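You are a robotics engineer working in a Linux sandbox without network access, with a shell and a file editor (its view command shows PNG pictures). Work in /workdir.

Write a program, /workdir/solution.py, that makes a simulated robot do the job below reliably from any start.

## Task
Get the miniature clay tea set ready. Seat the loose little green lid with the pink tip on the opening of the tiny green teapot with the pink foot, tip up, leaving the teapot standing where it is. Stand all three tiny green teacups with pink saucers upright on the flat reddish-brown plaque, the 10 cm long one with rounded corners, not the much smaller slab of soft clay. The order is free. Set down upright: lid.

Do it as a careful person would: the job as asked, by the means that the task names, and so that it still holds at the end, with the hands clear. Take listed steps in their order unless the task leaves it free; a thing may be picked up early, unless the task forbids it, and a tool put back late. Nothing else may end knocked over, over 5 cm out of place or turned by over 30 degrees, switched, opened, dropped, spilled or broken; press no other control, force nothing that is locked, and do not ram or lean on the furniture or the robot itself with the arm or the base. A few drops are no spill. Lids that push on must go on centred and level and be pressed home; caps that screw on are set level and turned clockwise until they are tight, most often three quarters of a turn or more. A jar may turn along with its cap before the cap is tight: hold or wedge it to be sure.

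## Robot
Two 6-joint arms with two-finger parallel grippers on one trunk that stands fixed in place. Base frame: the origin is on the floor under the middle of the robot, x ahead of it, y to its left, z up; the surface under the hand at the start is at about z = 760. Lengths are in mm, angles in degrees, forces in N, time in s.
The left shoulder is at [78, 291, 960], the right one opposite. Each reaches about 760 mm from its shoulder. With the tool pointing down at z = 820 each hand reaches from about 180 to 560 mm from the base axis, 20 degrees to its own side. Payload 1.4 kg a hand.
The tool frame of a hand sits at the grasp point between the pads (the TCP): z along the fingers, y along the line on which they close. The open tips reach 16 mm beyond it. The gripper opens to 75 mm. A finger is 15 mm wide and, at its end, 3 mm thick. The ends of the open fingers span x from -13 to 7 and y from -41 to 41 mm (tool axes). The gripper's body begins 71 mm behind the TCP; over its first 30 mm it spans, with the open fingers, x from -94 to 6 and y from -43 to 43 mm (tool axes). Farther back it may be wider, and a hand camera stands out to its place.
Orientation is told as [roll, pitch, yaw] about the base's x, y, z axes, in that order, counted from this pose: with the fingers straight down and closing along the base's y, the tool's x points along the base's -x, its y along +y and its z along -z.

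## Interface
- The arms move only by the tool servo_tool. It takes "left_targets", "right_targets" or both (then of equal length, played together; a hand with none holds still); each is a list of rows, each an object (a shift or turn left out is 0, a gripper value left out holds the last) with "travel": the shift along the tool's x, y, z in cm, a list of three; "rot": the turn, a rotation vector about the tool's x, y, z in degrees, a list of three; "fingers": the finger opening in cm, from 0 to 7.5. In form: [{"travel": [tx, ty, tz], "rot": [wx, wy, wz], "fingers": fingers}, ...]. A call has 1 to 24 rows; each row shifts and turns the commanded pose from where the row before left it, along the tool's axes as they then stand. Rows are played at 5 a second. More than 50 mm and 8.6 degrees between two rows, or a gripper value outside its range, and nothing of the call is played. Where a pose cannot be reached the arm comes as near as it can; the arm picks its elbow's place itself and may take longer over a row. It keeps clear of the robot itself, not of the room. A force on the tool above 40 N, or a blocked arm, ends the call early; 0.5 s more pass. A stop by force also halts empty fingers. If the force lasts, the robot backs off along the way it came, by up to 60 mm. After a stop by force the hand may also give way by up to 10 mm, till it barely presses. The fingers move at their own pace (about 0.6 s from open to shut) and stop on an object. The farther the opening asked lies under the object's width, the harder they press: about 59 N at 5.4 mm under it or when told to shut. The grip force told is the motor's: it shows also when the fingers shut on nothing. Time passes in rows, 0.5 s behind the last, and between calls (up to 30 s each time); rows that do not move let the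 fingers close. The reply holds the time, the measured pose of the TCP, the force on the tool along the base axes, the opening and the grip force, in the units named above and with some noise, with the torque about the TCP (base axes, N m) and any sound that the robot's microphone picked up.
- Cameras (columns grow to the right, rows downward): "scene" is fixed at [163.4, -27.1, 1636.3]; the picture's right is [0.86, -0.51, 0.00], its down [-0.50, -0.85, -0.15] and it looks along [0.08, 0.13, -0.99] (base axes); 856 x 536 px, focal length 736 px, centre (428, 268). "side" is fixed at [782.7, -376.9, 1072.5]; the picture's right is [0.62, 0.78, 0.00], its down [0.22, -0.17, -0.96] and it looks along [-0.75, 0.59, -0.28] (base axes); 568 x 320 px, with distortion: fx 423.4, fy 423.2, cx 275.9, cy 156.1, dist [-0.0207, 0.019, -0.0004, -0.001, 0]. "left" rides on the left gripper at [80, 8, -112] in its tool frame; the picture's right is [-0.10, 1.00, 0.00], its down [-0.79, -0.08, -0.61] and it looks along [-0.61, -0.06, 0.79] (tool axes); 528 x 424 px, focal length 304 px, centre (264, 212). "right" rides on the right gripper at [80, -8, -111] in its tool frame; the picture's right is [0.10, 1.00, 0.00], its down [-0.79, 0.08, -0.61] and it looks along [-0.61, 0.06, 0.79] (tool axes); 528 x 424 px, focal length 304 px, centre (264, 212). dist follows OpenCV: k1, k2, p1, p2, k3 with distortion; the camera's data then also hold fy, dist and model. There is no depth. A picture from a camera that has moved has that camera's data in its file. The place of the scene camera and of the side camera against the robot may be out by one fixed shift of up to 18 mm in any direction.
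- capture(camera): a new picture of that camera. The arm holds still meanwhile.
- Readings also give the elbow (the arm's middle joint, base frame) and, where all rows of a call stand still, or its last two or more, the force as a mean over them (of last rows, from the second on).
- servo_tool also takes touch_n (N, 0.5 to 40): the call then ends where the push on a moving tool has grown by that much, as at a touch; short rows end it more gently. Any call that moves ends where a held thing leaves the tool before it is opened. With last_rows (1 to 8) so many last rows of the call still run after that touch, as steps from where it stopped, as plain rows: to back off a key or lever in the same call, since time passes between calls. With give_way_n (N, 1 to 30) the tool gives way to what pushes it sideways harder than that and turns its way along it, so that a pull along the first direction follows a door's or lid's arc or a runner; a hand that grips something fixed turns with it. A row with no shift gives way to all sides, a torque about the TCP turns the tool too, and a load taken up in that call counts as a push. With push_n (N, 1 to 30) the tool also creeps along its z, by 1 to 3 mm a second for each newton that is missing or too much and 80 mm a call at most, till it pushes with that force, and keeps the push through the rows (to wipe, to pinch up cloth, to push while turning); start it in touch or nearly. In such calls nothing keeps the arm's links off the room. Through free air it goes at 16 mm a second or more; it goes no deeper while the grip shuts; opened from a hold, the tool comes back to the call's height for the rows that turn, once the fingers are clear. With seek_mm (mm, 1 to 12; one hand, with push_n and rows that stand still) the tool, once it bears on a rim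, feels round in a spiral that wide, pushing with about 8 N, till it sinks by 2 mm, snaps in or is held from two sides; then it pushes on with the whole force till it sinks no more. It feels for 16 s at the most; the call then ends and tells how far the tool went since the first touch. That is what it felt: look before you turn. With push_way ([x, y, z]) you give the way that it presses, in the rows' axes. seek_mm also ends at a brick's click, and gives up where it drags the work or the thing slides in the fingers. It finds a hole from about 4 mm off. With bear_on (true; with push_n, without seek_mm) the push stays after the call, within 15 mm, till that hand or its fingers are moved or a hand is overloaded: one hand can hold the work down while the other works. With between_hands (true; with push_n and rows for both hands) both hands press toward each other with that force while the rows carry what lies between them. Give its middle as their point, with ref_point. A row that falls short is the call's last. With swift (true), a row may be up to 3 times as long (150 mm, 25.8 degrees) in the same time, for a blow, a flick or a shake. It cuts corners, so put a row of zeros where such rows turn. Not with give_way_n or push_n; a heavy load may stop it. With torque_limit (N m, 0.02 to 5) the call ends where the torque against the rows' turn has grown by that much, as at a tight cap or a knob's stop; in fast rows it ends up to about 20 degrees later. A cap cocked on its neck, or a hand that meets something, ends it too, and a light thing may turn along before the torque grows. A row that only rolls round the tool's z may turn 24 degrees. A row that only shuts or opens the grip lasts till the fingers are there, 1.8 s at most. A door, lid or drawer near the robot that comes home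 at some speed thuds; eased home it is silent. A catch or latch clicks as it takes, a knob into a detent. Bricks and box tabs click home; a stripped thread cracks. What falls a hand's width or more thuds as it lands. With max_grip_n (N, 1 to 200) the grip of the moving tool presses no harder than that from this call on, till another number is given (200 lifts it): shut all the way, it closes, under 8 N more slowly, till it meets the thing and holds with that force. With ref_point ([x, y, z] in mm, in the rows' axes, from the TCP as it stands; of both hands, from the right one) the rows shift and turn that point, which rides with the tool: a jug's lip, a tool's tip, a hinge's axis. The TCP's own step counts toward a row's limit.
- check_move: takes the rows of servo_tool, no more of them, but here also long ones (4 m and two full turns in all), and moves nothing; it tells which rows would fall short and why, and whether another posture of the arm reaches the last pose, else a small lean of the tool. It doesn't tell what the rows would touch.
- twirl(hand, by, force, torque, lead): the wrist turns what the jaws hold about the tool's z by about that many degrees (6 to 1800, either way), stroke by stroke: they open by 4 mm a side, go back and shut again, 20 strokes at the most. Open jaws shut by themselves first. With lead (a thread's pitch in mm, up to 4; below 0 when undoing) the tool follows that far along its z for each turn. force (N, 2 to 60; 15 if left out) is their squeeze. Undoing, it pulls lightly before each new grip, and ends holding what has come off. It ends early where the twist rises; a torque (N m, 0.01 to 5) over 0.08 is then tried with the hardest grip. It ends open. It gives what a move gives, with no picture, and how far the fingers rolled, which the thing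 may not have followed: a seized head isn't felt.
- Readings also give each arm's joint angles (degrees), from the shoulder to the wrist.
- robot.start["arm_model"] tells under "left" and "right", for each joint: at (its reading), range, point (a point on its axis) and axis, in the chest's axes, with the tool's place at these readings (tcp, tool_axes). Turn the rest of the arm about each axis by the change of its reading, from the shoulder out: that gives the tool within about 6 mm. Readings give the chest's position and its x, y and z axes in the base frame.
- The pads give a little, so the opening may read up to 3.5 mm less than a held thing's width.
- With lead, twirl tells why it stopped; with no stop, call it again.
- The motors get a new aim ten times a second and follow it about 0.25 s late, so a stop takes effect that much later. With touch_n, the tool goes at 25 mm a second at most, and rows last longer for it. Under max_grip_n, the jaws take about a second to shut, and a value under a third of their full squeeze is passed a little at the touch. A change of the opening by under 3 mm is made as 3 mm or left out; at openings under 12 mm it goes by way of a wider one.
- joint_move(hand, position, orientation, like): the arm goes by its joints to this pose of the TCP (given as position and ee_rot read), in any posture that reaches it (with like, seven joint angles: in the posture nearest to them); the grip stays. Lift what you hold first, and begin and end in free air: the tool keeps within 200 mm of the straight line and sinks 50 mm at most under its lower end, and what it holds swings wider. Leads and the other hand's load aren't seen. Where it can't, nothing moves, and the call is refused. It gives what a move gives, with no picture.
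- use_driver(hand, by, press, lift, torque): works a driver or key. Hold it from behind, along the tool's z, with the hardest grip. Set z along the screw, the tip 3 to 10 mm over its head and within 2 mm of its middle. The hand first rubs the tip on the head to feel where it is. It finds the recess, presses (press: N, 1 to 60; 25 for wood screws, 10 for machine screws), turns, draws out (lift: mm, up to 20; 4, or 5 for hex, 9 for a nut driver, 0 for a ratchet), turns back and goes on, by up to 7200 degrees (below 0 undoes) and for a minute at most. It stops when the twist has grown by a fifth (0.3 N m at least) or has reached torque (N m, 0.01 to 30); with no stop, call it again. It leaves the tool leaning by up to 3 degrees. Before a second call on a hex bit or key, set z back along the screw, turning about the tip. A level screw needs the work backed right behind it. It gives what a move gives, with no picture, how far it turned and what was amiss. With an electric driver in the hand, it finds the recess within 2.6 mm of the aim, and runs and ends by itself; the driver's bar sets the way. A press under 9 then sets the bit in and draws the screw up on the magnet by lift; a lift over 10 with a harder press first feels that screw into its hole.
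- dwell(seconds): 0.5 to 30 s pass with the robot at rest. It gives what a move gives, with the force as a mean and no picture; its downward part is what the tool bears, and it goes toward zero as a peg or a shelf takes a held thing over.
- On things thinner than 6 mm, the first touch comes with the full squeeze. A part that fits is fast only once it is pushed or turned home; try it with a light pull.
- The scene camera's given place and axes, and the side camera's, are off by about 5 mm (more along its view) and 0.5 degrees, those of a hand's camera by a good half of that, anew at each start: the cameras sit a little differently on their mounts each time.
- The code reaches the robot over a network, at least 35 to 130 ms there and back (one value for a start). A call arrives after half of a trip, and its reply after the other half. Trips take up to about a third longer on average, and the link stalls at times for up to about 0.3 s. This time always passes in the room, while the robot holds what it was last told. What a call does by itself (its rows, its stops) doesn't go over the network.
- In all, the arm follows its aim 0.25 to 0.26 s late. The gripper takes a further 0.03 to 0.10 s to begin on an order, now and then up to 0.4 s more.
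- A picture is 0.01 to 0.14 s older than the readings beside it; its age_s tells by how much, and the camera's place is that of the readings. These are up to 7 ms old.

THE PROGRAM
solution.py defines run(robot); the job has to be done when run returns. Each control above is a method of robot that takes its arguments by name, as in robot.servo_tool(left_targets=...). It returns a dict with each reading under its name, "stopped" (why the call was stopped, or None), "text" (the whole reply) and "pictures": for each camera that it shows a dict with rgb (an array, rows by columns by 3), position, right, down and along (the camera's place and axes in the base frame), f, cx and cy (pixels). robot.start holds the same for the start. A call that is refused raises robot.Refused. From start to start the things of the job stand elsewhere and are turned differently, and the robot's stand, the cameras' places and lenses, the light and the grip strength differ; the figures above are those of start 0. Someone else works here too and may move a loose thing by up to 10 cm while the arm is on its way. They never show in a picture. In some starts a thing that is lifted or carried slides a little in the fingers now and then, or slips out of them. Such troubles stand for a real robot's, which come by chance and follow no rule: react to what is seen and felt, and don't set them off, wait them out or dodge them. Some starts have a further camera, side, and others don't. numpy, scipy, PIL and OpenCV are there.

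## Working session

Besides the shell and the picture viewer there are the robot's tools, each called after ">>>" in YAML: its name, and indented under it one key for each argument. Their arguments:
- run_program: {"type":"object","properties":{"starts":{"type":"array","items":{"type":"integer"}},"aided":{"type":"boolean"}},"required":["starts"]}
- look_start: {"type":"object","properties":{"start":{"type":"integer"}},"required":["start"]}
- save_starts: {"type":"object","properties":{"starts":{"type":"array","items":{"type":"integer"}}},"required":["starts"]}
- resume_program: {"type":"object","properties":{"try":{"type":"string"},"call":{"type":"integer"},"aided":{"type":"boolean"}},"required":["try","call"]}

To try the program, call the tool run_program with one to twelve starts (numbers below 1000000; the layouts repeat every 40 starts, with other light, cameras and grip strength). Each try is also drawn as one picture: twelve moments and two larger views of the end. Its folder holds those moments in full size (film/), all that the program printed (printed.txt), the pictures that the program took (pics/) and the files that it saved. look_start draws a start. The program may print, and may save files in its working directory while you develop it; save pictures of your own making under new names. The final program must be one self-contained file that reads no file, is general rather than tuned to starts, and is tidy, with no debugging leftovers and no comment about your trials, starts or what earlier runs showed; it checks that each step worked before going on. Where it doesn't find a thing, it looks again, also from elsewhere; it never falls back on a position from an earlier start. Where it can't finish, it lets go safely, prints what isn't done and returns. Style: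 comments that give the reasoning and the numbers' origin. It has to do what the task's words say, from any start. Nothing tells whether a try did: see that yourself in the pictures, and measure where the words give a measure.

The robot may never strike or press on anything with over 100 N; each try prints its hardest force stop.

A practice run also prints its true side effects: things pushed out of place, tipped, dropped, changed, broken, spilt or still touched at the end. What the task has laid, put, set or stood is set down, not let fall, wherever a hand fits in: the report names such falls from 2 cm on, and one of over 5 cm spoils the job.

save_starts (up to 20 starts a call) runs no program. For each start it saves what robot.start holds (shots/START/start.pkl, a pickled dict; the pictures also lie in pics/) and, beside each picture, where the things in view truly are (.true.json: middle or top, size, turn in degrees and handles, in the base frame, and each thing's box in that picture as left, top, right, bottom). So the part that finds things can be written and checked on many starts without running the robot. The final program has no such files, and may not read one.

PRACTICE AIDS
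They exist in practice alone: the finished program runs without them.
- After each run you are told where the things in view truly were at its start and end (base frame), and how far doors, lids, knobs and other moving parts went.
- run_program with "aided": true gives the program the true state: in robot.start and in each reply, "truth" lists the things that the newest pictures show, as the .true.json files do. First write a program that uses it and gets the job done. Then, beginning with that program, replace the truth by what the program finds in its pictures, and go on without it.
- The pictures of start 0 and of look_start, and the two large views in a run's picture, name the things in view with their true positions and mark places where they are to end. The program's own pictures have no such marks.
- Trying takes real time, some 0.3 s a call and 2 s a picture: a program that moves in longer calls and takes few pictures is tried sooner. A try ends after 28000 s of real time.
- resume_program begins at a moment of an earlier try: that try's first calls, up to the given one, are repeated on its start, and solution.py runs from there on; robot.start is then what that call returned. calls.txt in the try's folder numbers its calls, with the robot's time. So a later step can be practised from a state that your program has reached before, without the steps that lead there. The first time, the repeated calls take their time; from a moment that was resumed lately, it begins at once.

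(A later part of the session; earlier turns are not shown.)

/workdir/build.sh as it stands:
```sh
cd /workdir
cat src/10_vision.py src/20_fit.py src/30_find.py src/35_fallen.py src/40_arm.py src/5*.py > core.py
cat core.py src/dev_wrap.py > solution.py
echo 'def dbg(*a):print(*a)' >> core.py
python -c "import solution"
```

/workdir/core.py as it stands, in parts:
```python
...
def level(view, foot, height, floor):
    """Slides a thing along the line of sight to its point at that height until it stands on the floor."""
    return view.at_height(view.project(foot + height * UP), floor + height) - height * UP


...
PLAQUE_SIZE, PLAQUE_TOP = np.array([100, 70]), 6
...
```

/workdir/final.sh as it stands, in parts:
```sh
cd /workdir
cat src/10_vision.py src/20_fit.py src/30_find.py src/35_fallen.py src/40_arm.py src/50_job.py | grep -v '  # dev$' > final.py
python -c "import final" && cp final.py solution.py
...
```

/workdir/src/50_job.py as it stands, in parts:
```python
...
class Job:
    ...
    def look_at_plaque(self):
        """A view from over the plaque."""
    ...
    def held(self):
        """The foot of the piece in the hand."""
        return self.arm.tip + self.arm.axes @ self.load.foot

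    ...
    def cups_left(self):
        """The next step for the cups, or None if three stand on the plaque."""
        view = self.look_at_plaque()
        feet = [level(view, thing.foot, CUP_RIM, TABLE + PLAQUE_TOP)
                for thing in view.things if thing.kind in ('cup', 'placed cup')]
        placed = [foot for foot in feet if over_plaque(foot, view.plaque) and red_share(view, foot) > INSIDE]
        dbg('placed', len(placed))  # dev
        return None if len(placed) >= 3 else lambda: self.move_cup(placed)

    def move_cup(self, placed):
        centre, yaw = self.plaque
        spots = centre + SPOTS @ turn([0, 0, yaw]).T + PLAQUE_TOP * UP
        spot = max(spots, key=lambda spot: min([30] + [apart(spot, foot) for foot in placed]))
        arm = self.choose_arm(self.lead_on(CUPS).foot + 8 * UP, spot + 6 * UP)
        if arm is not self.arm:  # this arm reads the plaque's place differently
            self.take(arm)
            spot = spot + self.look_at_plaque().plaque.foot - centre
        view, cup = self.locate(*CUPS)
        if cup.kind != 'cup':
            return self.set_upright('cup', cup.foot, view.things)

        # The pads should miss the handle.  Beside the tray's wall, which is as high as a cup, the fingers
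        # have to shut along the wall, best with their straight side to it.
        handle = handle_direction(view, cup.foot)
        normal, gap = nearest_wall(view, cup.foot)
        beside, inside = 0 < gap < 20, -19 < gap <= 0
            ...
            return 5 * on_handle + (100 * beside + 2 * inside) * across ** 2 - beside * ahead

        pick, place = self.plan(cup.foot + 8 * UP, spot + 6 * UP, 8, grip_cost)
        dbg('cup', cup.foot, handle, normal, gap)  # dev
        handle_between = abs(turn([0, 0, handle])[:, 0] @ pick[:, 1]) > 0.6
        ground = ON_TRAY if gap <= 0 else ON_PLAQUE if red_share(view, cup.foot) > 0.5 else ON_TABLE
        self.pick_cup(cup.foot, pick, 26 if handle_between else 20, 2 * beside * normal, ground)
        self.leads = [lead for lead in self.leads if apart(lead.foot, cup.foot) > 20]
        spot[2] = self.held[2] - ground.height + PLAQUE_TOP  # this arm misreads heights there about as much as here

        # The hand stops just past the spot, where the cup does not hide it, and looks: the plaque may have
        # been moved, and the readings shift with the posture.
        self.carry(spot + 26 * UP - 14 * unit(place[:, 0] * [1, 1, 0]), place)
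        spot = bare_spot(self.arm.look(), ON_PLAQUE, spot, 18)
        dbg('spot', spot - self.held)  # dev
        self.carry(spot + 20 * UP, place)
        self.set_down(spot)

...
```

```bash
cd /workdir; cat > an61.py <<'E'
import pickle,glob,sys,numpy as np
for f in sorted(glob.glob(f'runs/{sys.argv[1]}*/log.pkl')):
    last={};out=[]
    for i,d in enumerate(pickle.load(open(f,'rb'))):
        for t in d.get('truth',[]):
            n=t['name']
            if 'teacup' in n or 'lid' in n or 'centre' not in t:continue
            c=np.array(t['centre']);k=[k for k in last if k[0]==n and np.linalg.norm(last[k]-c)<12]
            if k:
                if np.linalg.norm(last[k[0]]-c)>1.6:out.append(f"{i} {d['tag']} {n} {(c-last[k[0]]).round(1)}");last[k[0]]=c
            else:last[(n,i,len(last))]=c
    print(f.split('/')[1],out)
E
python an61.py 039; python an61.py 040; python an61.py 038
```

```text
039_start161 ['4 note_view clay watermelon half [ -3. -10.   0.]', '5 note_view clay watermelon half [ 3. 10.  0.]', '5 note_view clay watermelon half [ -3. -10.   0.]', '6 note_view clay watermelon half [ 3. 10.  0.]', '7 note_view clay watermelon half [ -3. -10.   0.]', '8 close_look clay watermelon half [ 3. 10.  0.]', '8 close_look clay watermelon half [ -3. -10.   0.]', '9 close_look clay watermelon half [ 3. 10.  0.]', '9 close_look clay watermelon half [ -3. -10.   0.]', '10 pick_lid clay watermelon half [ 3. 10.  0.]', '10 pick_lid clay watermelon half [ -3. -10.   0.]', '11 straddle clay watermelon half [ 3. 10.  0.]', '11 straddle clay watermelon half [ -3. -10.   0.]', '12 pick_lid clay watermelon half [ 3. 10.  0.]', '12 pick_lid clay watermelon half [ -3. -10.   0.]', '13 look_past_lid clay watermelon half [ 3. 10.  0.]', '20 note_view clay watermelon half [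 -3. -10.   0.]', '20 note_view clay watermelon half [ 3. 10.  0.]', '21 note_view clay watermelon half [ -3. -10.   0.]', '21 note_view clay watermelon half [ 3. 10.  0.]', '22 note_view clay watermelon half [ -3. -10.   0.]', '22 note_view clay watermelon half [ 3. 10.  0.]', '23 close_look clay watermelon half [ -3. -10.   0.]', '23 close_look clay watermelon half [ 3. 10.  0.]', '24 close_look clay watermelon half [ -3. -10.   0.]', '24 close_look clay watermelon half [ 3. 10.  0.]', '25 straddle clay watermelon half [ -3. -10.   0.]', '25 straddle clay watermelon half [ 3. 10.  0.]', '26 straddle clay watermelon half [ -3. -10.   0.]', '26 straddle clay watermelon half [ 3. 10.  0.]', '27 move_cup small wooden tray [-2.  0.  0.]', '27 move_cup clay watermelon half [ -3. -10.   0.]', '27 move_cup clay watermelon half [ 3. 10.  0.]', '28 note_view clay watermelon half [ -3. -10.   0.]', '28 note_view clay watermelon half [ 3. 10.  0.]', '29 note_view clay watermelon half [ -3. -10.   0.]', '34 move_cup clay watermelon half [ 3. 10.  0.]', '35 note_view clay watermelon half [ -3. -10.   0.]', '35 note_view clay watermelon half [ 3. 10.  0.]', '40 move_cup clay watermelon half [ -3. -10.   0.]', '40 move_cup clay watermelon half [ 3. 10.  0.]', '41 note_view clay watermelon half [ -3. -10.   0.]', '41 note_view clay watermelon half [ 3. 10.  0.]', '44 note_view clay watermelon half [ -3. -10.   0.]', '44 note_view clay watermelon half [ 3. 10.  0.]']
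039_start162 ['4 note_view clay watermelon half [ -3. -10.   0.]', '5 note_view clay watermelon half [ 3. 10.  0.]', '5 note_view clay watermelon half [ -3. -10.   0.]', '6 note_view clay watermelon half [ 3. 10.  0.]', '6 note_view clay watermelon half [ -3. -10.   0.]', '7 note_view clay watermelon half [ 3. 10.  0.]', '14 look_past_lid clay watermelon half [ -3. -10.   0.]', '15 look_past_lid clay watermelon half [ 3. 10.  0.]', '15 look_past_lid clay watermelon half [ -3. -10.   0.]', '16 look_past_lid clay watermelon half [ 3. 10.  0.]', '16 look_past_lid clay watermelon half [ -3. -10.   0.]', '17 look_past_lid clay watermelon half [ 3. 10.  0.]', '17 look_past_lid clay watermelon half [ -3. -10.   0.]', '18 note_view clay watermelon half [ 3. 10.  0.]', '18 note_view clay watermelon half [ -3. -10.   0.]', '19 close_look clay watermelon half [ 3. 10.  0.]', '19 close_look clay watermelon half [ -3. -10.   0.]', '20 note_view clay watermelon half [ 3. 10.  0.]', '21 note_view clay watermelon half [ -3. -10.   0.]', '21 note_view clay watermelon half [ 3. 10.  0.]', '27 move_cup small wooden tray [ 2. -2.  0.]', '27 move_cup clay watermelon half [ -3. -10.   0.]', '27 move_cup clay watermelon half [ 3. 10.  0.]', '28 note_view clay watermelon half [ -3. -10.   0.]', '28 note_view clay watermelon half [ 3. 10.  0.]', '29 note_view clay watermelon half [ -3. -10.   0.]', '29 note_view clay watermelon half [ 3. 10.  0.]', '30 close_look clay watermelon half [ -3. -10.   0.]', '30 close_look clay watermelon half [ 3. 10.  0.]', '31 close_look clay watermelon half [ -3. -10.   0.]', '31 close_look clay watermelon half [ 3. 10.  0.]', '32 straddle clay watermelon half [ -3. -10.   0.]', '32 straddle clay watermelon half [ 3. 10.  0.]', '33 straddle clay watermelon half [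 -3. -10.   0.]', '33 straddle clay watermelon half [ 3. 10.  0.]', '34 move_cup clay watermelon half [ -3. -10.   0.]', '34 move_cup clay watermelon half [ 3. 10.  0.]', '35 note_view clay watermelon half [ -3. -10.   0.]', '35 note_view clay watermelon half [ 3. 10.  0.]', '36 note_view clay watermelon half [ -3. -10.   0.]', '41 move_cup clay watermelon half [ 3. 10.  0.]', '42 note_view clay watermelon half [ -3. -10.   0.]', '42 note_view clay watermelon half [ 3. 10.  0.]', '43 note_view clay watermelon half [ -3. -10.   0.]', '44 close_look clay watermelon half [ 3. 10.  0.]', '44 close_look clay watermelon half [ -3. -10.   0.]', '45 note_view clay watermelon half [ 3. 10.  0.]']
039_start163 ['4 note_view clay watermelon half [ -3. -10.   0.]', '5 note_view clay watermelon half [ 3. 10.  0.]', '5 note_view clay watermelon half [ -3. -10.   0.]', '6 note_view clay watermelon half [ 3. 10.  0.]', '6 note_view clay watermelon half [ -3. -10.   0.]', '13 look_past_lid clay watermelon half [ 3. 10.  0.]', '13 look_past_lid clay watermelon half [ -3. -10.   0.]', '14 look_past_lid clay watermelon half [ 3. 10.  0.]', '14 look_past_lid clay watermelon half [ -3. -10.   0.]', '15 look_past_lid clay watermelon half [ 3. 10.  0.]', '15 look_past_lid clay watermelon half [ -3. -10.   0.]', '16 look_past_lid clay watermelon half [ 3. 10.  0.]', '16 look_past_lid clay watermelon half [ -3. -10.   0.]', '17 note_view clay watermelon half [ 3. 10.  0.]', '17 note_view clay watermelon half [ -3. -10.   0.]', '18 close_look clay watermelon half [ 3. 10.  0.]', '18 close_look clay watermelon half [ -3. -10.   0.]', '19 note_view clay watermelon half [ 3. 10.  0.]', '20 note_view clay watermelon half [ -3. -10.   0.]', '20 note_view clay watermelon half [ 3. 10.  0.]', '21 note_view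 clay watermelon half [ -3. -10.   0.]', '21 note_view clay watermelon half [ 3. 10.  0.]', '22 close_look clay watermelon half [ -3. -10.   0.]', '22 close_look clay watermelon half [ 3. 10.  0.]', '23 close_look clay watermelon half [ -3. -10.   0.]', '23 close_look clay watermelon half [ 3. 10.  0.]', '24 straddle clay watermelon half [ -3. -10.   0.]', '24 straddle clay watermelon half [ 3. 10.  0.]', '25 straddle clay watermelon half [ -3. -10.   0.]', '25 straddle clay watermelon half [ 3. 10.  0.]', '26 move_cup clay watermelon half [ -3. -10.   0.]', '26 move_cup clay watermelon half [ 3. 10.  0.]', '27 note_view clay watermelon half [ -3. -10.   0.]', '27 note_view clay watermelon half [ 3. 10.  0.]', '28 note_view clay watermelon half [ -3. -10.   0.]', '33 move_cup clay watermelon half [ 3. 10.  0.]', '34 note_view clay watermelon half [ -3. -10.   0.]', '34 note_view clay watermelon half [ 3. 10.  0.]', '40 move_cup clay watermelon half [ -3. -10.   0.]', '40 move_cup clay watermelon half [ 3. 10.  0.]', '41 note_view clay watermelon half [ -3. -10.   0.]', '41 note_view clay watermelon half [ 3. 10.  0.]', '42 note_view clay watermelon half [ -3. -10.   0.]', '43 close_look clay watermelon half [ 3. 10.  0.]', '43 close_look clay watermelon half [ -3. -10.   0.]', '44 note_view clay watermelon half [ 3. 10.  0.]']
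039_start164 ['4 note_view clay watermelon half [ -3. -10.   0.]', '5 note_view clay watermelon half [ 3. 10.  0.]', '5 note_view clay watermelon half [ -3. -10.   0.]', '6 note_view clay watermelon half [ 3. 10.  0.]', '6 note_view clay watermelon half [ -3. -10.   0.]', '14 look_past_lid clay watermelon half [ 3. 10.  0.]', '14 look_past_lid clay watermelon half [ -3. -10.   0.]', '15 look_past_lid clay watermelon half [ 3. 10.  0.]', '15 look_past_lid clay watermelon half [ -3. -10.   0.]', '16 look_past_lid clay watermelon half [ 3. 10.  0.]', '16 look_past_lid clay watermelon half [ -3. -10.   0.]', '17 look_past_lid clay watermelon half [ 3. 10.  0.]', '17 look_past_lid clay watermelon half [ -3. -10.   0.]', '18 note_view clay watermelon half [ 3. 10.  0.]', '18 note_view clay watermelon half [ -3. -10.   0.]', '19 close_look clay watermelon half [ 3. 10.  0.]', '19 close_look clay watermelon half [ -3. -10.   0.]', '20 note_view clay watermelon half [ 3. 10.  0.]', '21 note_view clay watermelon half [ -3. -10.   0.]', '21 note_view clay watermelon half [ 3. 10.  0.]', '22 note_view clay watermelon half [ -3. -10.   0.]', '27 move_cup clay watermelon half [ 3. 10.  0.]', '28 note_view clay watermelon half [ -3. -10.   0.]', '28 note_view clay watermelon half [ 3. 10.  0.]', '29 note_view clay watermelon half [ -3. -10.   0.]', '29 note_view clay watermelon half [ 3. 10.  0.]', '30 close_look clay watermelon half [ -3. -10.   0.]', '30 close_look clay watermelon half [ 3. 10.  0.]', '31 close_look clay watermelon half [ -3. -10.   0.]', '31 close_look clay watermelon half [ 3. 10.  0.]', '32 straddle clay watermelon half [ -3. -10.   0.]', '32 straddle clay watermelon half [ 3. 10.  0.]', '33 straddle clay watermelon half [ -3. -10.   0.]', '33 straddle clay watermelon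 half [ 3. 10.  0.]', '34 move_cup clay watermelon half [ -3. -10.   0.]', '34 move_cup clay watermelon half [ 3. 10.  0.]', '34 move_cup small wooden tray [-1. -3.  0.]', '35 note_view clay watermelon half [ -3. -10.   0.]', '35 note_view clay watermelon half [ 3. 10.  0.]', '39 note_view clay watermelon half [ -3. -10.   0.]', '39 note_view clay watermelon half [ 3. 10.  0.]', '41 close_look clay watermelon half [ -3. -10.   0.]', '45 move_cup clay watermelon half [ 3. 10.  0.]', '46 note_view clay watermelon half [ -3. -10.   0.]', '46 note_view clay watermelon half [ 3. 10.  0.]', '47 note_view clay watermelon half [ -3. -10.   0.]', '48 close_look clay watermelon half [ 3. 10.  0.]', '48 close_look clay watermelon half [ -3. -10.   0.]', '49 note_view clay watermelon half [ 3. 10.  0.]']
039_start165 ['4 note_view clay watermelon half [ -3. -10.   0.]', '5 note_view clay watermelon half [ 3. 10.  0.]', '5 note_view clay watermelon half [ -3. -10.   0.]', '6 note_view clay watermelon half [ 3. 10.  0.]', '6 note_view clay watermelon half [ -3. -10.   0.]', '7 note_view clay watermelon half [ 3. 10.  0.]', '7 note_view clay watermelon half [ -3. -10.   0.]', '8 close_look clay watermelon half [ 3. 10.  0.]', '8 close_look clay watermelon half [ -3. -10.   0.]', '9 close_look clay watermelon half [ 3. 10.  0.]', '9 close_look clay watermelon half [ -3. -10.   0.]', '10 pick_lid clay watermelon half [ 3. 10.  0.]', '10 pick_lid clay watermelon half [ -3. -10.   0.]', '11 straddle clay watermelon half [ 3. 10.  0.]', '11 straddle clay watermelon half [ -3. -10.   0.]', '12 pick_lid clay watermelon half [ 3. 10.  0.]', '12 pick_lid clay watermelon half [ -3. -10.   0.]', '13 look_past_lid clay watermelon half [ 3. 10.  0.]', '13 look_past_lid clay watermelon half [ -3. -10.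   0.]', '14 look_past_lid clay watermelon half [ 3. 10.  0.]', '14 look_past_lid clay watermelon half [ -3. -10.   0.]', '15 look_past_lid clay watermelon half [ 3. 10.  0.]', '15 look_past_lid clay watermelon half [ -3. -10.   0.]', '16 look_past_lid clay watermelon half [ 3. 10.  0.]', '16 look_past_lid clay watermelon half [ -3. -10.   0.]', '17 look_past_lid clay watermelon half [ 3. 10.  0.]', '17 look_past_lid clay watermelon half [ -3. -10.   0.]', '18 note_view clay watermelon half [ 3. 10.  0.]', '18 note_view clay watermelon half [ -3. -10.   0.]', '19 close_look clay watermelon half [ 3. 10.  0.]', '19 close_look clay watermelon half [ -3. -10.   0.]', '20 note_view clay watermelon half [ 3. 10.  0.]', '21 note_view clay watermelon half [ -3. -10.   0.]', '21 note_view clay watermelon half [ 3. 10.  0.]', '22 note_view clay watermelon half [ -3. -10.   0.]', '24 close_look clay watermelon half [ 3. 10.  0.]', '25 straddle clay watermelon half [ -3. -10.   0.]', '25 straddle clay watermelon half [ 3. 10.  0.]', '26 straddle clay watermelon half [ -3. -10.   0.]', '27 move_cup clay watermelon half [ 3. 10.  0.]', '28 note_view clay watermelon half [ -3. -10.   0.]', '28 note_view clay watermelon half [ 3. 10.  0.]', '29 note_view clay watermelon half [ -3. -10.   0.]', '29 note_view clay watermelon half [ 3. 10.  0.]', '30 close_look clay watermelon half [ -3. -10.   0.]', '30 close_look clay watermelon half [ 3. 10.  0.]', '31 close_look clay watermelon half [ -3. -10.   0.]', '31 close_look clay watermelon half [ 3. 10.  0.]', '32 straddle clay watermelon half [ -3. -10.   0.]', '32 straddle clay watermelon half [ 3. 10.  0.]', '33 straddle clay watermelon half [ -3. -10.   0.]', '33 straddle clay watermelon half [ 3. 10.  0.]', '34 straddle small wooden tray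 [-2. -1.  0.]', '34 straddle clay watermelon half [ -3. -10.   0.]', '34 straddle clay watermelon half [ 3. 10.  0.]', '35 straddle clay watermelon half [ -3. -10.   0.]', '35 straddle clay watermelon half [ 3. 10.  0.]', '36 straddle clay watermelon half [ -3. -10.   0.]', '36 straddle clay watermelon half [ 3. 10.  0.]', '37 move_cup clay watermelon half [ -3. -10.   0.]', '37 move_cup clay watermelon half [ 3. 10.  0.]', '37 move_cup small wooden tray [-5.  3.  0.]', '38 note_view clay watermelon half [ -3. -10.   0.]', '38 note_view clay watermelon half [ 3. 10.  0.]', '44 move_cup clay watermelon half [ -3. -10.   0.]', '44 move_cup clay watermelon half [ 3. 10.  0.]', '44 move_cup small wooden tray [-1. -3.  0.]', '45 note_view clay watermelon half [ -3. -10.   0.]', '45 note_view clay watermelon half [ 3. 10.  0.]', '46 note_view clay watermelon half [ -3. -10.   0.]', '47 close_look clay watermelon half [ 3. 10.  0.]', '47 close_look clay watermelon half [ -3. -10.   0.]', '48 note_view clay watermelon half [ 3. 10.  0.]']
039_start166 ['4 note_view clay watermelon half [ -3. -10.   0.]', '5 note_view clay watermelon half [ 3. 10.  0.]', '5 note_view clay watermelon half [ -3. -10.   0.]', '6 note_view clay watermelon half [ 3. 10.  0.]', '6 note_view clay watermelon half [ -3. -10.   0.]', '7 note_view clay watermelon half [ 3. 10.  0.]', '7 note_view clay watermelon half [ -3. -10.   0.]', '8 close_look clay watermelon half [ 3. 10.  0.]', '8 close_look clay watermelon half [ -3. -10.   0.]', '9 close_look clay watermelon half [ 3. 10.  0.]', '9 close_look clay watermelon half [ -3. -10.   0.]', '10 pick_lid clay watermelon half [ 3. 10.  0.]', '10 pick_lid clay watermelon half [ -3. -10.   0.]', '11 straddle clay watermelon half [ 3. 10.  0.]', '11 straddle clay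 watermelon half [ -3. -10.   0.]', '12 pick_lid clay watermelon half [ 3. 10.  0.]', '12 pick_lid clay watermelon half [ -3. -10.   0.]', '13 look_past_lid clay watermelon half [ 3. 10.  0.]', '13 look_past_lid clay watermelon half [ -3. -10.   0.]', '14 look_past_lid clay watermelon half [ 3. 10.  0.]', '14 look_past_lid clay watermelon half [ -3. -10.   0.]', '15 look_past_lid clay watermelon half [ 3. 10.  0.]', '15 look_past_lid clay watermelon half [ -3. -10.   0.]', '16 look_past_lid clay watermelon half [ 3. 10.  0.]', '16 look_past_lid clay watermelon half [ -3. -10.   0.]', '17 look_past_lid clay watermelon half [ 3. 10.  0.]', '17 look_past_lid clay watermelon half [ -3. -10.   0.]', '18 note_view clay watermelon half [ 3. 10.  0.]', '18 note_view clay watermelon half [ -3. -10.   0.]', '19 close_look clay watermelon half [ 3. 10.  0.]', '19 close_look clay watermelon half [ -3. -10.   0.]', '20 note_view clay watermelon half [ 3. 10.  0.]', '21 note_view clay watermelon half [ -3. -10.   0.]', '21 note_view clay watermelon half [ 3. 10.  0.]', '22 note_view clay watermelon half [ -3. -10.   0.]', '25 straddle clay watermelon half [ 3. 10.  0.]', '26 straddle clay watermelon half [ -3. -10.   0.]', '27 move_cup clay watermelon half [ 3. 10.  0.]', '28 note_view clay watermelon half [ -3. -10.   0.]', '28 note_view clay watermelon half [ 3. 10.  0.]', '29 note_view clay watermelon half [ -3. -10.   0.]', '29 note_view clay watermelon half [ 3. 10.  0.]', '30 close_look clay watermelon half [ -3. -10.   0.]', '30 close_look clay watermelon half [ 3. 10.  0.]', '31 close_look clay watermelon half [ -3. -10.   0.]', '31 close_look clay watermelon half [ 3. 10.  0.]', '32 straddle clay watermelon half [ -3. -10.   0.]', '32 straddle clay watermelon half [ 3. 10.  0.]',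 '33 straddle clay watermelon half [ -3. -10.   0.]', '33 straddle clay watermelon half [ 3. 10.  0.]', '34 move_cup clay watermelon half [ -3. -10.   0.]', '34 move_cup clay watermelon half [ 3. 10.  0.]', '34 move_cup small wooden tray [-2. -2.  0.]', '35 note_view clay watermelon half [ -3. -10.   0.]', '35 note_view clay watermelon half [ 3. 10.  0.]', '41 move_cup clay watermelon half [ -3. -10.   0.]', '41 move_cup clay watermelon half [ 3. 10.  0.]', '42 note_view clay watermelon half [ -3. -10.   0.]', '42 note_view clay watermelon half [ 3. 10.  0.]', '43 note_view clay watermelon half [ -3. -10.   0.]', '44 close_look clay watermelon half [ 3. 10.  0.]', '44 close_look clay watermelon half [ -3. -10.   0.]', '45 note_view clay watermelon half [ 3. 10.  0.]']
< truncated lines 7-26 >
...51 look_past_lid clay watermelon half [ -3. -10.   0.]', '152 look_past_lid clay watermelon half [ 3. 10.  0.]', '152 look_past_lid clay watermelon half [ -3. -10.   0.]', '153 look_past_lid clay watermelon half [ 3. 10.  0.]', '153 look_past_lid clay watermelon half [ -3. -10.   0.]', '154 look_past_lid clay watermelon half [ 3. 10.  0.]', '154 look_past_lid clay watermelon half [ -3. -10.   0.]', '155 look_past_lid clay watermelon half [ 3. 10.  0.]', '155 look_past_lid clay watermelon half [ -3. -10.   0.]', '156 note_view clay watermelon half [ 3. 10.  0.]', '156 note_view clay watermelon half [ -3. -10.   0.]', '157 note_view clay watermelon half [ 3. 10.  0.]', '157 note_view clay watermelon half [ -3. -10.   0.]', '158 close_look clay watermelon half [ 3. 10.  0.]', '158 close_look clay watermelon half [ -3. -10.   0.]', '159 close_look clay watermelon half [ 3. 10.  0.]', '159 close_look clay watermelon half [ -3. -10.   0.]', '160 pick_lid clay watermelon half [ 3. 10.  0.]',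 '160 pick_lid clay watermelon half [ -3. -10.   0.]', '161 straddle clay watermelon half [ 3. 10.  0.]', '162 straddle clay watermelon half [ -3. -10.   0.]', '162 straddle clay watermelon half [ 3. 10.  0.]', '163 pick_lid clay watermelon half [ -3. -10.   0.]', '163 pick_lid clay watermelon half [ 3. 10.  0.]', '164 look_past_lid clay watermelon half [ -3. -10.   0.]', '165 look_past_lid clay watermelon half [ 3. 10.  0.]', '165 look_past_lid clay watermelon half [ -3. -10.   0.]', '166 look_past_lid clay watermelon half [ 3. 10.  0.]', '166 look_past_lid clay watermelon half [ -3. -10.   0.]', '167 look_past_lid clay watermelon half [ 3. 10.  0.]', '167 look_past_lid clay watermelon half [ -3. -10.   0.]', '168 look_past_lid clay watermelon half [ 3. 10.  0.]', '168 look_past_lid clay watermelon half [ -3. -10.   0.]', '169 look_past_lid clay watermelon half [ 3. 10.  0.]', '169 look_past_lid clay watermelon half [ -3. -10.   0.]', '170 look_past_lid clay watermelon half [ 3. 10.  0.]', '170 look_past_lid clay watermelon half [ -3. -10.   0.]', '171 look_past_lid clay watermelon half [ 3. 10.  0.]', '171 look_past_lid clay watermelon half [ -3. -10.   0.]', '172 look_past_lid clay watermelon half [ 3. 10.  0.]', '172 look_past_lid clay watermelon half [ -3. -10.   0.]', '173 look_past_lid clay watermelon half [ 3. 10.  0.]', '173 look_past_lid clay watermelon half [ -3. -10.   0.]', '174 look_past_lid clay watermelon half [ 3. 10.  0.]', '174 look_past_lid clay watermelon half [ -3. -10.   0.]', '175 look_past_lid clay watermelon half [ 3. 10.  0.]', '175 look_past_lid clay watermelon half [ -3. -10.   0.]', '176 look_past_lid clay watermelon half [ 3. 10.  0.]', '176 look_past_lid clay watermelon half [ -3. -10.   0.]', '177 look_past_lid clay watermelon half [ 3. 10.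  0.]', '177 look_past_lid clay watermelon half [ -3. -10.   0.]', '178 note_view clay watermelon half [ 3. 10.  0.]', '178 note_view clay watermelon half [ -3. -10.   0.]', '179 close_look clay watermelon half [ 3. 10.  0.]', '179 close_look clay watermelon half [ -3. -10.   0.]', '180 note_view clay watermelon half [ 3. 10.  0.]', '181 note_view clay watermelon half [ -3. -10.   0.]', '181 note_view clay watermelon half [ 3. 10.  0.]', '182 note_view clay watermelon half [ -3. -10.   0.]', '187 move_cup clay watermelon half [ 3. 10.  0.]', '188 note_view clay watermelon half [ -3. -10.   0.]', '188 note_view clay watermelon half [ 3. 10.  0.]', '189 note_view clay watermelon half [ -3. -10.   0.]', '189 note_view clay watermelon half [ 3. 10.  0.]', '190 close_look clay watermelon half [ -3. -10.   0.]', '190 close_look clay watermelon half [ 3. 10.  0.]', '191 close_look clay watermelon half [ -3. -10.   0.]', '191 close_look clay watermelon half [ 3. 10.  0.]', '192 straddle clay watermelon half [ -3. -10.   0.]', '192 straddle clay watermelon half [ 3. 10.  0.]', '193 straddle clay watermelon half [ -3. -10.   0.]', '193 straddle clay watermelon half [ 3. 10.  0.]', '194 straddle clay watermelon half [ -3. -10.   0.]', '194 straddle clay watermelon half [ 3. 10.  0.]', '195 move_cup clay watermelon half [ -3. -10.   0.]', '195 move_cup clay watermelon half [ 3. 10.  0.]', '195 move_cup small wooden tray [-4.  3.  0.]', '196 note_view clay watermelon half [ -3. -10.   0.]', '196 note_view clay watermelon half [ 3. 10.  0.]', '197 note_view clay watermelon half [ -3. -10.   0.]', '197 note_view clay watermelon half [ 3. 10.  0.]', '203 move_cup clay watermelon half [ -3. -10.   0.]', '203 move_cup clay watermelon half [ 3. 10.  0.]', '203 move_cup small wooden tray [-1.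 -2.  0.]', '204 note_view clay watermelon half [ -3. -10.   0.]', '204 note_view clay watermelon half [ 3. 10.  0.]', '205 note_view clay watermelon half [ -3. -10.   0.]', '206 close_look clay watermelon half [ 3. 10.  0.]', '206 close_look clay watermelon half [ -3. -10.   0.]', '207 note_view clay watermelon half [ 3. 10.  0.]']
038_start86 ['4 note_view clay watermelon half [ -3. -10.   0.]', '5 note_view clay watermelon half [ 3. 10.  0.]', '5 note_view clay watermelon half [ -3. -10.   0.]', '6 note_view clay watermelon half [ 3. 10.  0.]', '6 note_view clay watermelon half [ -3. -10.   0.]', '7 note_view clay watermelon half [ 3. 10.  0.]', '7 note_view clay watermelon half [ -3. -10.   0.]', '8 close_look clay watermelon half [ 3. 10.  0.]', '8 close_look clay watermelon half [ -3. -10.   0.]', '9 close_look clay watermelon half [ 3. 10.  0.]', '9 close_look clay watermelon half [ -3. -10.   0.]', '10 pick_lid clay watermelon half [ 3. 10.  0.]', '10 pick_lid clay watermelon half [ -3. -10.   0.]', '11 straddle clay watermelon half [ 3. 10.  0.]', '11 straddle clay watermelon half [ -3. -10.   0.]', '12 straddle clay watermelon half [ 3. 10.  0.]', '12 straddle clay watermelon half [ -3. -10.   0.]', '13 straddle clay watermelon half [ 3. 10.  0.]', '13 straddle clay watermelon half [ -3. -10.   0.]', '14 pick_lid clay watermelon half [ 3. 10.  0.]', '14 pick_lid clay watermelon half [ -3. -10.   0.]', '15 look_past_lid clay watermelon half [ 3. 10.  0.]', '15 look_past_lid clay watermelon half [ -3. -10.   0.]', '16 look_past_lid clay watermelon half [ 3. 10.  0.]', '16 look_past_lid clay watermelon half [ -3. -10.   0.]', '17 look_past_lid clay watermelon half [ 3. 10.  0.]', '17 look_past_lid clay watermelon half [ -3. -10.   0.]', '18 look_past_lid clay watermelon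 half [ 3. 10.  0.]', '18 look_past_lid clay watermelon half [ -3. -10.   0.]', '19 note_view clay watermelon half [ 3. 10.  0.]', '19 note_view clay watermelon half [ -3. -10.   0.]', '20 close_look clay watermelon half [ 3. 10.  0.]', '20 close_look clay watermelon half [ -3. -10.   0.]', '21 note_view clay watermelon half [ 3. 10.  0.]', '22 note_view clay watermelon half [ -3. -10.   0.]', '22 note_view clay watermelon half [ 3. 10.  0.]', '23 note_view clay watermelon half [ -3. -10.   0.]', '26 straddle clay watermelon half [ 3. 10.  0.]', '27 straddle clay watermelon half [ -3. -10.   0.]', '28 move_cup clay watermelon half [ 3. 10.  0.]', '29 note_view clay watermelon half [ -3. -10.   0.]', '29 note_view clay watermelon half [ 3. 10.  0.]', '30 note_view clay watermelon half [ -3. -10.   0.]', '30 note_view clay watermelon half [ 3. 10.  0.]', '31 close_look clay watermelon half [ -3. -10.   0.]', '31 close_look clay watermelon half [ 3. 10.  0.]', '32 close_look clay watermelon half [ -3. -10.   0.]', '32 close_look clay watermelon half [ 3. 10.  0.]', '33 straddle clay watermelon half [ -3. -10.   0.]', '33 straddle clay watermelon half [ 3. 10.  0.]', '34 straddle clay watermelon half [ -3. -10.   0.]', '34 straddle clay watermelon half [ 3. 10.  0.]', '35 move_cup clay watermelon half [ -3. -10.   0.]', '35 move_cup clay watermelon half [ 3. 10.  0.]', '36 note_view clay watermelon half [ -3. -10.   0.]', '36 note_view clay watermelon half [ 3. 10.  0.]', '41 move_cup clay watermelon half [ -3. -10.   0.]', '41 move_cup clay watermelon half [ 3. 10.  0.]', '42 note_view clay watermelon half [ -3. -10.   0.]', '42 note_view clay watermelon half [ 3. 10.  0.]', '43 note_view clay watermelon half [ -3. -10.   0.]', '44 close_look clay watermelon half [ 3. 10.  0.]',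 '44 close_look clay watermelon half [ -3. -10.   0.]', '45 note_view clay watermelon half [ 3. 10.  0.]']
038_start88 ['3 note_view clay watermelon half [ 3. 10.  0.]', '4 note_view clay watermelon half [ -3. -10.   0.]', '5 note_view clay watermelon half [ 3. 10.  0.]', '5 note_view clay watermelon half [ -3. -10.   0.]', '6 note_view clay watermelon half [ 3. 10.  0.]', '6 note_view clay watermelon half [ -3. -10.   0.]', '13 look_past_lid clay watermelon half [ 3. 10.  0.]', '19 note_view clay watermelon half [ -3. -10.   0.]', '20 close_look clay watermelon half [ 3. 10.  0.]', '20 close_look clay watermelon half [ -3. -10.   0.]', '21 note_view clay watermelon half [ 3. 10.  0.]', '22 note_view clay watermelon half [ -3. -10.   0.]', '22 note_view clay watermelon half [ 3. 10.  0.]', '23 note_view clay watermelon half [ -3. -10.   0.]', '28 move_cup clay watermelon half [ 3. 10.  0.]', '29 note_view clay watermelon half [ -3. -10.   0.]', '29 note_view clay watermelon half [ 3. 10.  0.]', '30 note_view clay watermelon half [ -3. -10.   0.]', '30 note_view clay watermelon half [ 3. 10.  0.]', '31 close_look clay watermelon half [ -3. -10.   0.]', '31 close_look clay watermelon half [ 3. 10.  0.]', '32 close_look clay watermelon half [ -3. -10.   0.]', '32 close_look clay watermelon half [ 3. 10.  0.]', '33 straddle clay watermelon half [ -3. -10.   0.]', '33 straddle clay watermelon half [ 3. 10.  0.]', '34 move_cup clay watermelon half [ -3. -10.   0.]', '34 move_cup clay watermelon half [ 3. 10.  0.]', '34 move_cup small wooden tray [ 0. -5.  0.]', '35 note_view clay watermelon half [ -3. -10.   0.]', '35 note_view clay watermelon half [ 3. 10.  0.]', '42 move_cup clay watermelon half [ -3. -10.   0.]', '42 move_cup clay watermelon half [ 3. 10.  0.]', '42 move_cup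 small wooden tray [-3. -1.  0.]', '43 note_view clay watermelon half [ -3. -10.   0.]', '43 note_view clay watermelon half [ 3. 10.  0.]', '44 note_view clay watermelon half [ -3. -10.   0.]', '45 close_look clay watermelon half [ 3. 10.  0.]', '45 close_look clay watermelon half [ -3. -10.   0.]', '46 note_view clay watermelon half [ 3. 10.  0.]']
038_start89 ['4 note_view clay watermelon half [ -3. -10.   0.]', '5 note_view clay watermelon half [ 3. 10.  0.]', '5 note_view clay watermelon half [ -3. -10.   0.]', '6 note_view clay watermelon half [ 3. 10.  0.]', '7 note_view clay watermelon half [ -3. -10.   0.]', '8 close_look clay watermelon half [ 3. 10.  0.]', '8 close_look clay watermelon half [ -3. -10.   0.]', '9 close_look clay watermelon half [ 3. 10.  0.]', '9 close_look clay watermelon half [ -3. -10.   0.]', '10 pick_lid clay watermelon half [ 3. 10.  0.]', '10 pick_lid clay watermelon half [ -3. -10.   0.]', '11 straddle clay watermelon half [ 3. 10.  0.]', '11 straddle clay watermelon half [ -3. -10.   0.]', '12 straddle clay watermelon half [ 3. 10.  0.]', '12 straddle clay watermelon half [ -3. -10.   0.]', '13 pick_lid clay watermelon half [ 3. 10.  0.]', '13 pick_lid clay watermelon half [ -3. -10.   0.]', '14 look_past_lid clay watermelon half [ 3. 10.  0.]', '20 note_view clay watermelon half [ -3. -10.   0.]', '20 note_view clay watermelon half [ 3. 10.  0.]', '21 note_view clay watermelon half [ -3. -10.   0.]', '21 note_view clay watermelon half [ 3. 10.  0.]', '22 note_view clay watermelon half [ -3. -10.   0.]', '22 note_view clay watermelon half [ 3. 10.  0.]', '23 close_look clay watermelon half [ -3. -10.   0.]', '27 move_cup clay watermelon half [ 3. 10.  0.]', '28 note_view clay watermelon half [ -3. -10.   0.]', '28 note_view clay watermelon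 half [ 3. 10.  0.]', '29 note_view clay watermelon half [ -3. -10.   0.]', '29 note_view clay watermelon half [ 3. 10.  0.]', '30 close_look clay watermelon half [ -3. -10.   0.]', '30 close_look clay watermelon half [ 3. 10.  0.]', '31 close_look clay watermelon half [ -3. -10.   0.]', '31 close_look clay watermelon half [ 3. 10.  0.]', '32 straddle clay watermelon half [ -3. -10.   0.]', '32 straddle clay watermelon half [ 3. 10.  0.]', '33 straddle clay watermelon half [ -3. -10.   0.]', '33 straddle clay watermelon half [ 3. 10.  0.]', '34 move_cup clay watermelon half [ -3. -10.   0.]', '34 move_cup clay watermelon half [ 3. 10.  0.]', '35 note_view clay watermelon half [ -3. -10.   0.]', '35 note_view clay watermelon half [ 3. 10.  0.]', '41 move_cup clay watermelon half [ -3. -10.   0.]', '41 move_cup clay watermelon half [ 3. 10.  0.]', '42 note_view clay watermelon half [ -3. -10.   0.]', '42 note_view clay watermelon half [ 3. 10.  0.]', '45 note_view clay watermelon half [ -3. -10.   0.]', '45 note_view clay watermelon half [ 3. 10.  0.]']
```

```bash
cd /workdir; python - <<'E'
p='src/50_job.py';s=open(p).read()
def rep(a,b):
    global s
    assert s.count(a)==1,a
    s=s.replace(a,b)
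rep("lambda: self.move_cup(placed)","lambda: self.move_cup(view, placed)")
rep("""    def move_cup(self, placed):
        centre, yaw = self.plaque
""","""    def move_cup(self, overview, placed):
        centre, yaw = overview.plaque
""")
rep("""            spot = spot + self.look_at_plaque().plaque.foot - centre
""","""            overview = self.look_at_plaque()
            spot = spot + overview.plaque.foot - centre
""")
rep("""        spot[2] = self.held[2] - ground.height + PLAQUE_TOP  # this arm misreads heights there about as much as here

        # The hand stops just past the spot, where the cup does not hide it, and looks: the plaque may have
        # been moved, and the readings shift with the posture.
""","""
        # The arm misreads the plaque's height about as much as that of the floor just felt.  The hand stops
        # just past the spot, where the cup does not hide it, and looks: the plaque may have been moved, and
        # the readings shift with the posture.
        spot = level(overview, spot, 0, self.held[2] - ground.height + PLAQUE_TOP)
""")
open(p,'w').write(s)
E
sh build.sh
cat > an61.py <<'E'
"""Largest shift of the tray, plaque and teapot in aided runs, and the cups' distance from the plaque's edge."""
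import pickle,glob,sys,numpy as np
for f in sorted(glob.glob(f'runs/{sys.argv[1]}*/log.pkl')):
    first={};last={};L=pickle.load(open(f,'rb'))
    for d in L:
        for t in d.get('truth',[]):
            if t['name'] in('small wooden tray','clay base plaque','clay teapot') and 'centre' in t:
                first.setdefault(t['name'],np.array(t['centre']));last[t['name']]=np.array(t['centre'])
    cups=[np.array(t['centre']) for t in L[-1].get('truth',[]) if 'teacup' in t['name']]
    print(f.split('/')[1],{k.split()[-1]:round(float(np.linalg.norm(last[k]-first[k])),1) for k in first},[int((np.array([35,50])-abs(c-last['clay base plaque'])[:2]).min()) for c in cups])
E
python an61.py 039; python an61.py 040
```

```text
039_start161 {'teapot': 0.0, 'plaque': 0.0, 'tray': 2.2} [21, 22, 31]
039_start162 {'teapot': 1.0, 'plaque': 0.0, 'tray': 2.8} [25, 21, 20]
039_start163 {'teapot': 1.0, 'plaque': 0.0, 'tray': 0.0} [26, 24, 26]
039_start164 {'teapot': 1.4, 'plaque': 0.0, 'tray': 4.1} [22, 23, 19]
039_start165 {'teapot': 0.0, 'tray': 8.1, 'plaque': 0.0} [32, 23, 20]
039_start166 {'teapot': 0.0, 'plaque': 0.0, 'tray': 4.2} [25, 25, 17]
039_start167 {'teapot': 0.0, 'tray': 0.0, 'plaque': 0.0} [23, 26, 20]
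039_start168 {'teapot': 0.0, 'tray': 4.1, 'plaque': 0.0} [23, 20, 24]
039_start169 {'teapot': 0.0, 'tray': 1.4, 'plaque': 0.0} [23, 20, 26]
039_start171 {'teapot': 0.0, 'plaque': 0.0, 'tray': 0.0} [24, 24, 21]
039_start172 {'teapot': 0.0, 'plaque': 3.6, 'tray': 13.6} [21, 21, 20]
039_start85 {'teapot': 0.0, 'tray': 12.2, 'plaque': 0.0} []
040_start168 {'teapot': 0.0, 'tray': 3.2, 'plaque': 0.0} [15, 15, 24]
040_start172 {'teapot': 0.0, 'plaque': 2.2, 'tray': 0.0} [21, 21, 23]
040_start173 {'teapot': 1.0, 'plaque': 0.0, 'tray': 1.4} [20, 25, 20]
040_start174 {'teapot': 0.0, 'plaque': 0.0, 'tray': 0.0} [24, 23, 23]
040_start85 {'teapot': 1.0, 'tray': 4.0, 'plaque': 0.0} [15, 21, 23]
```

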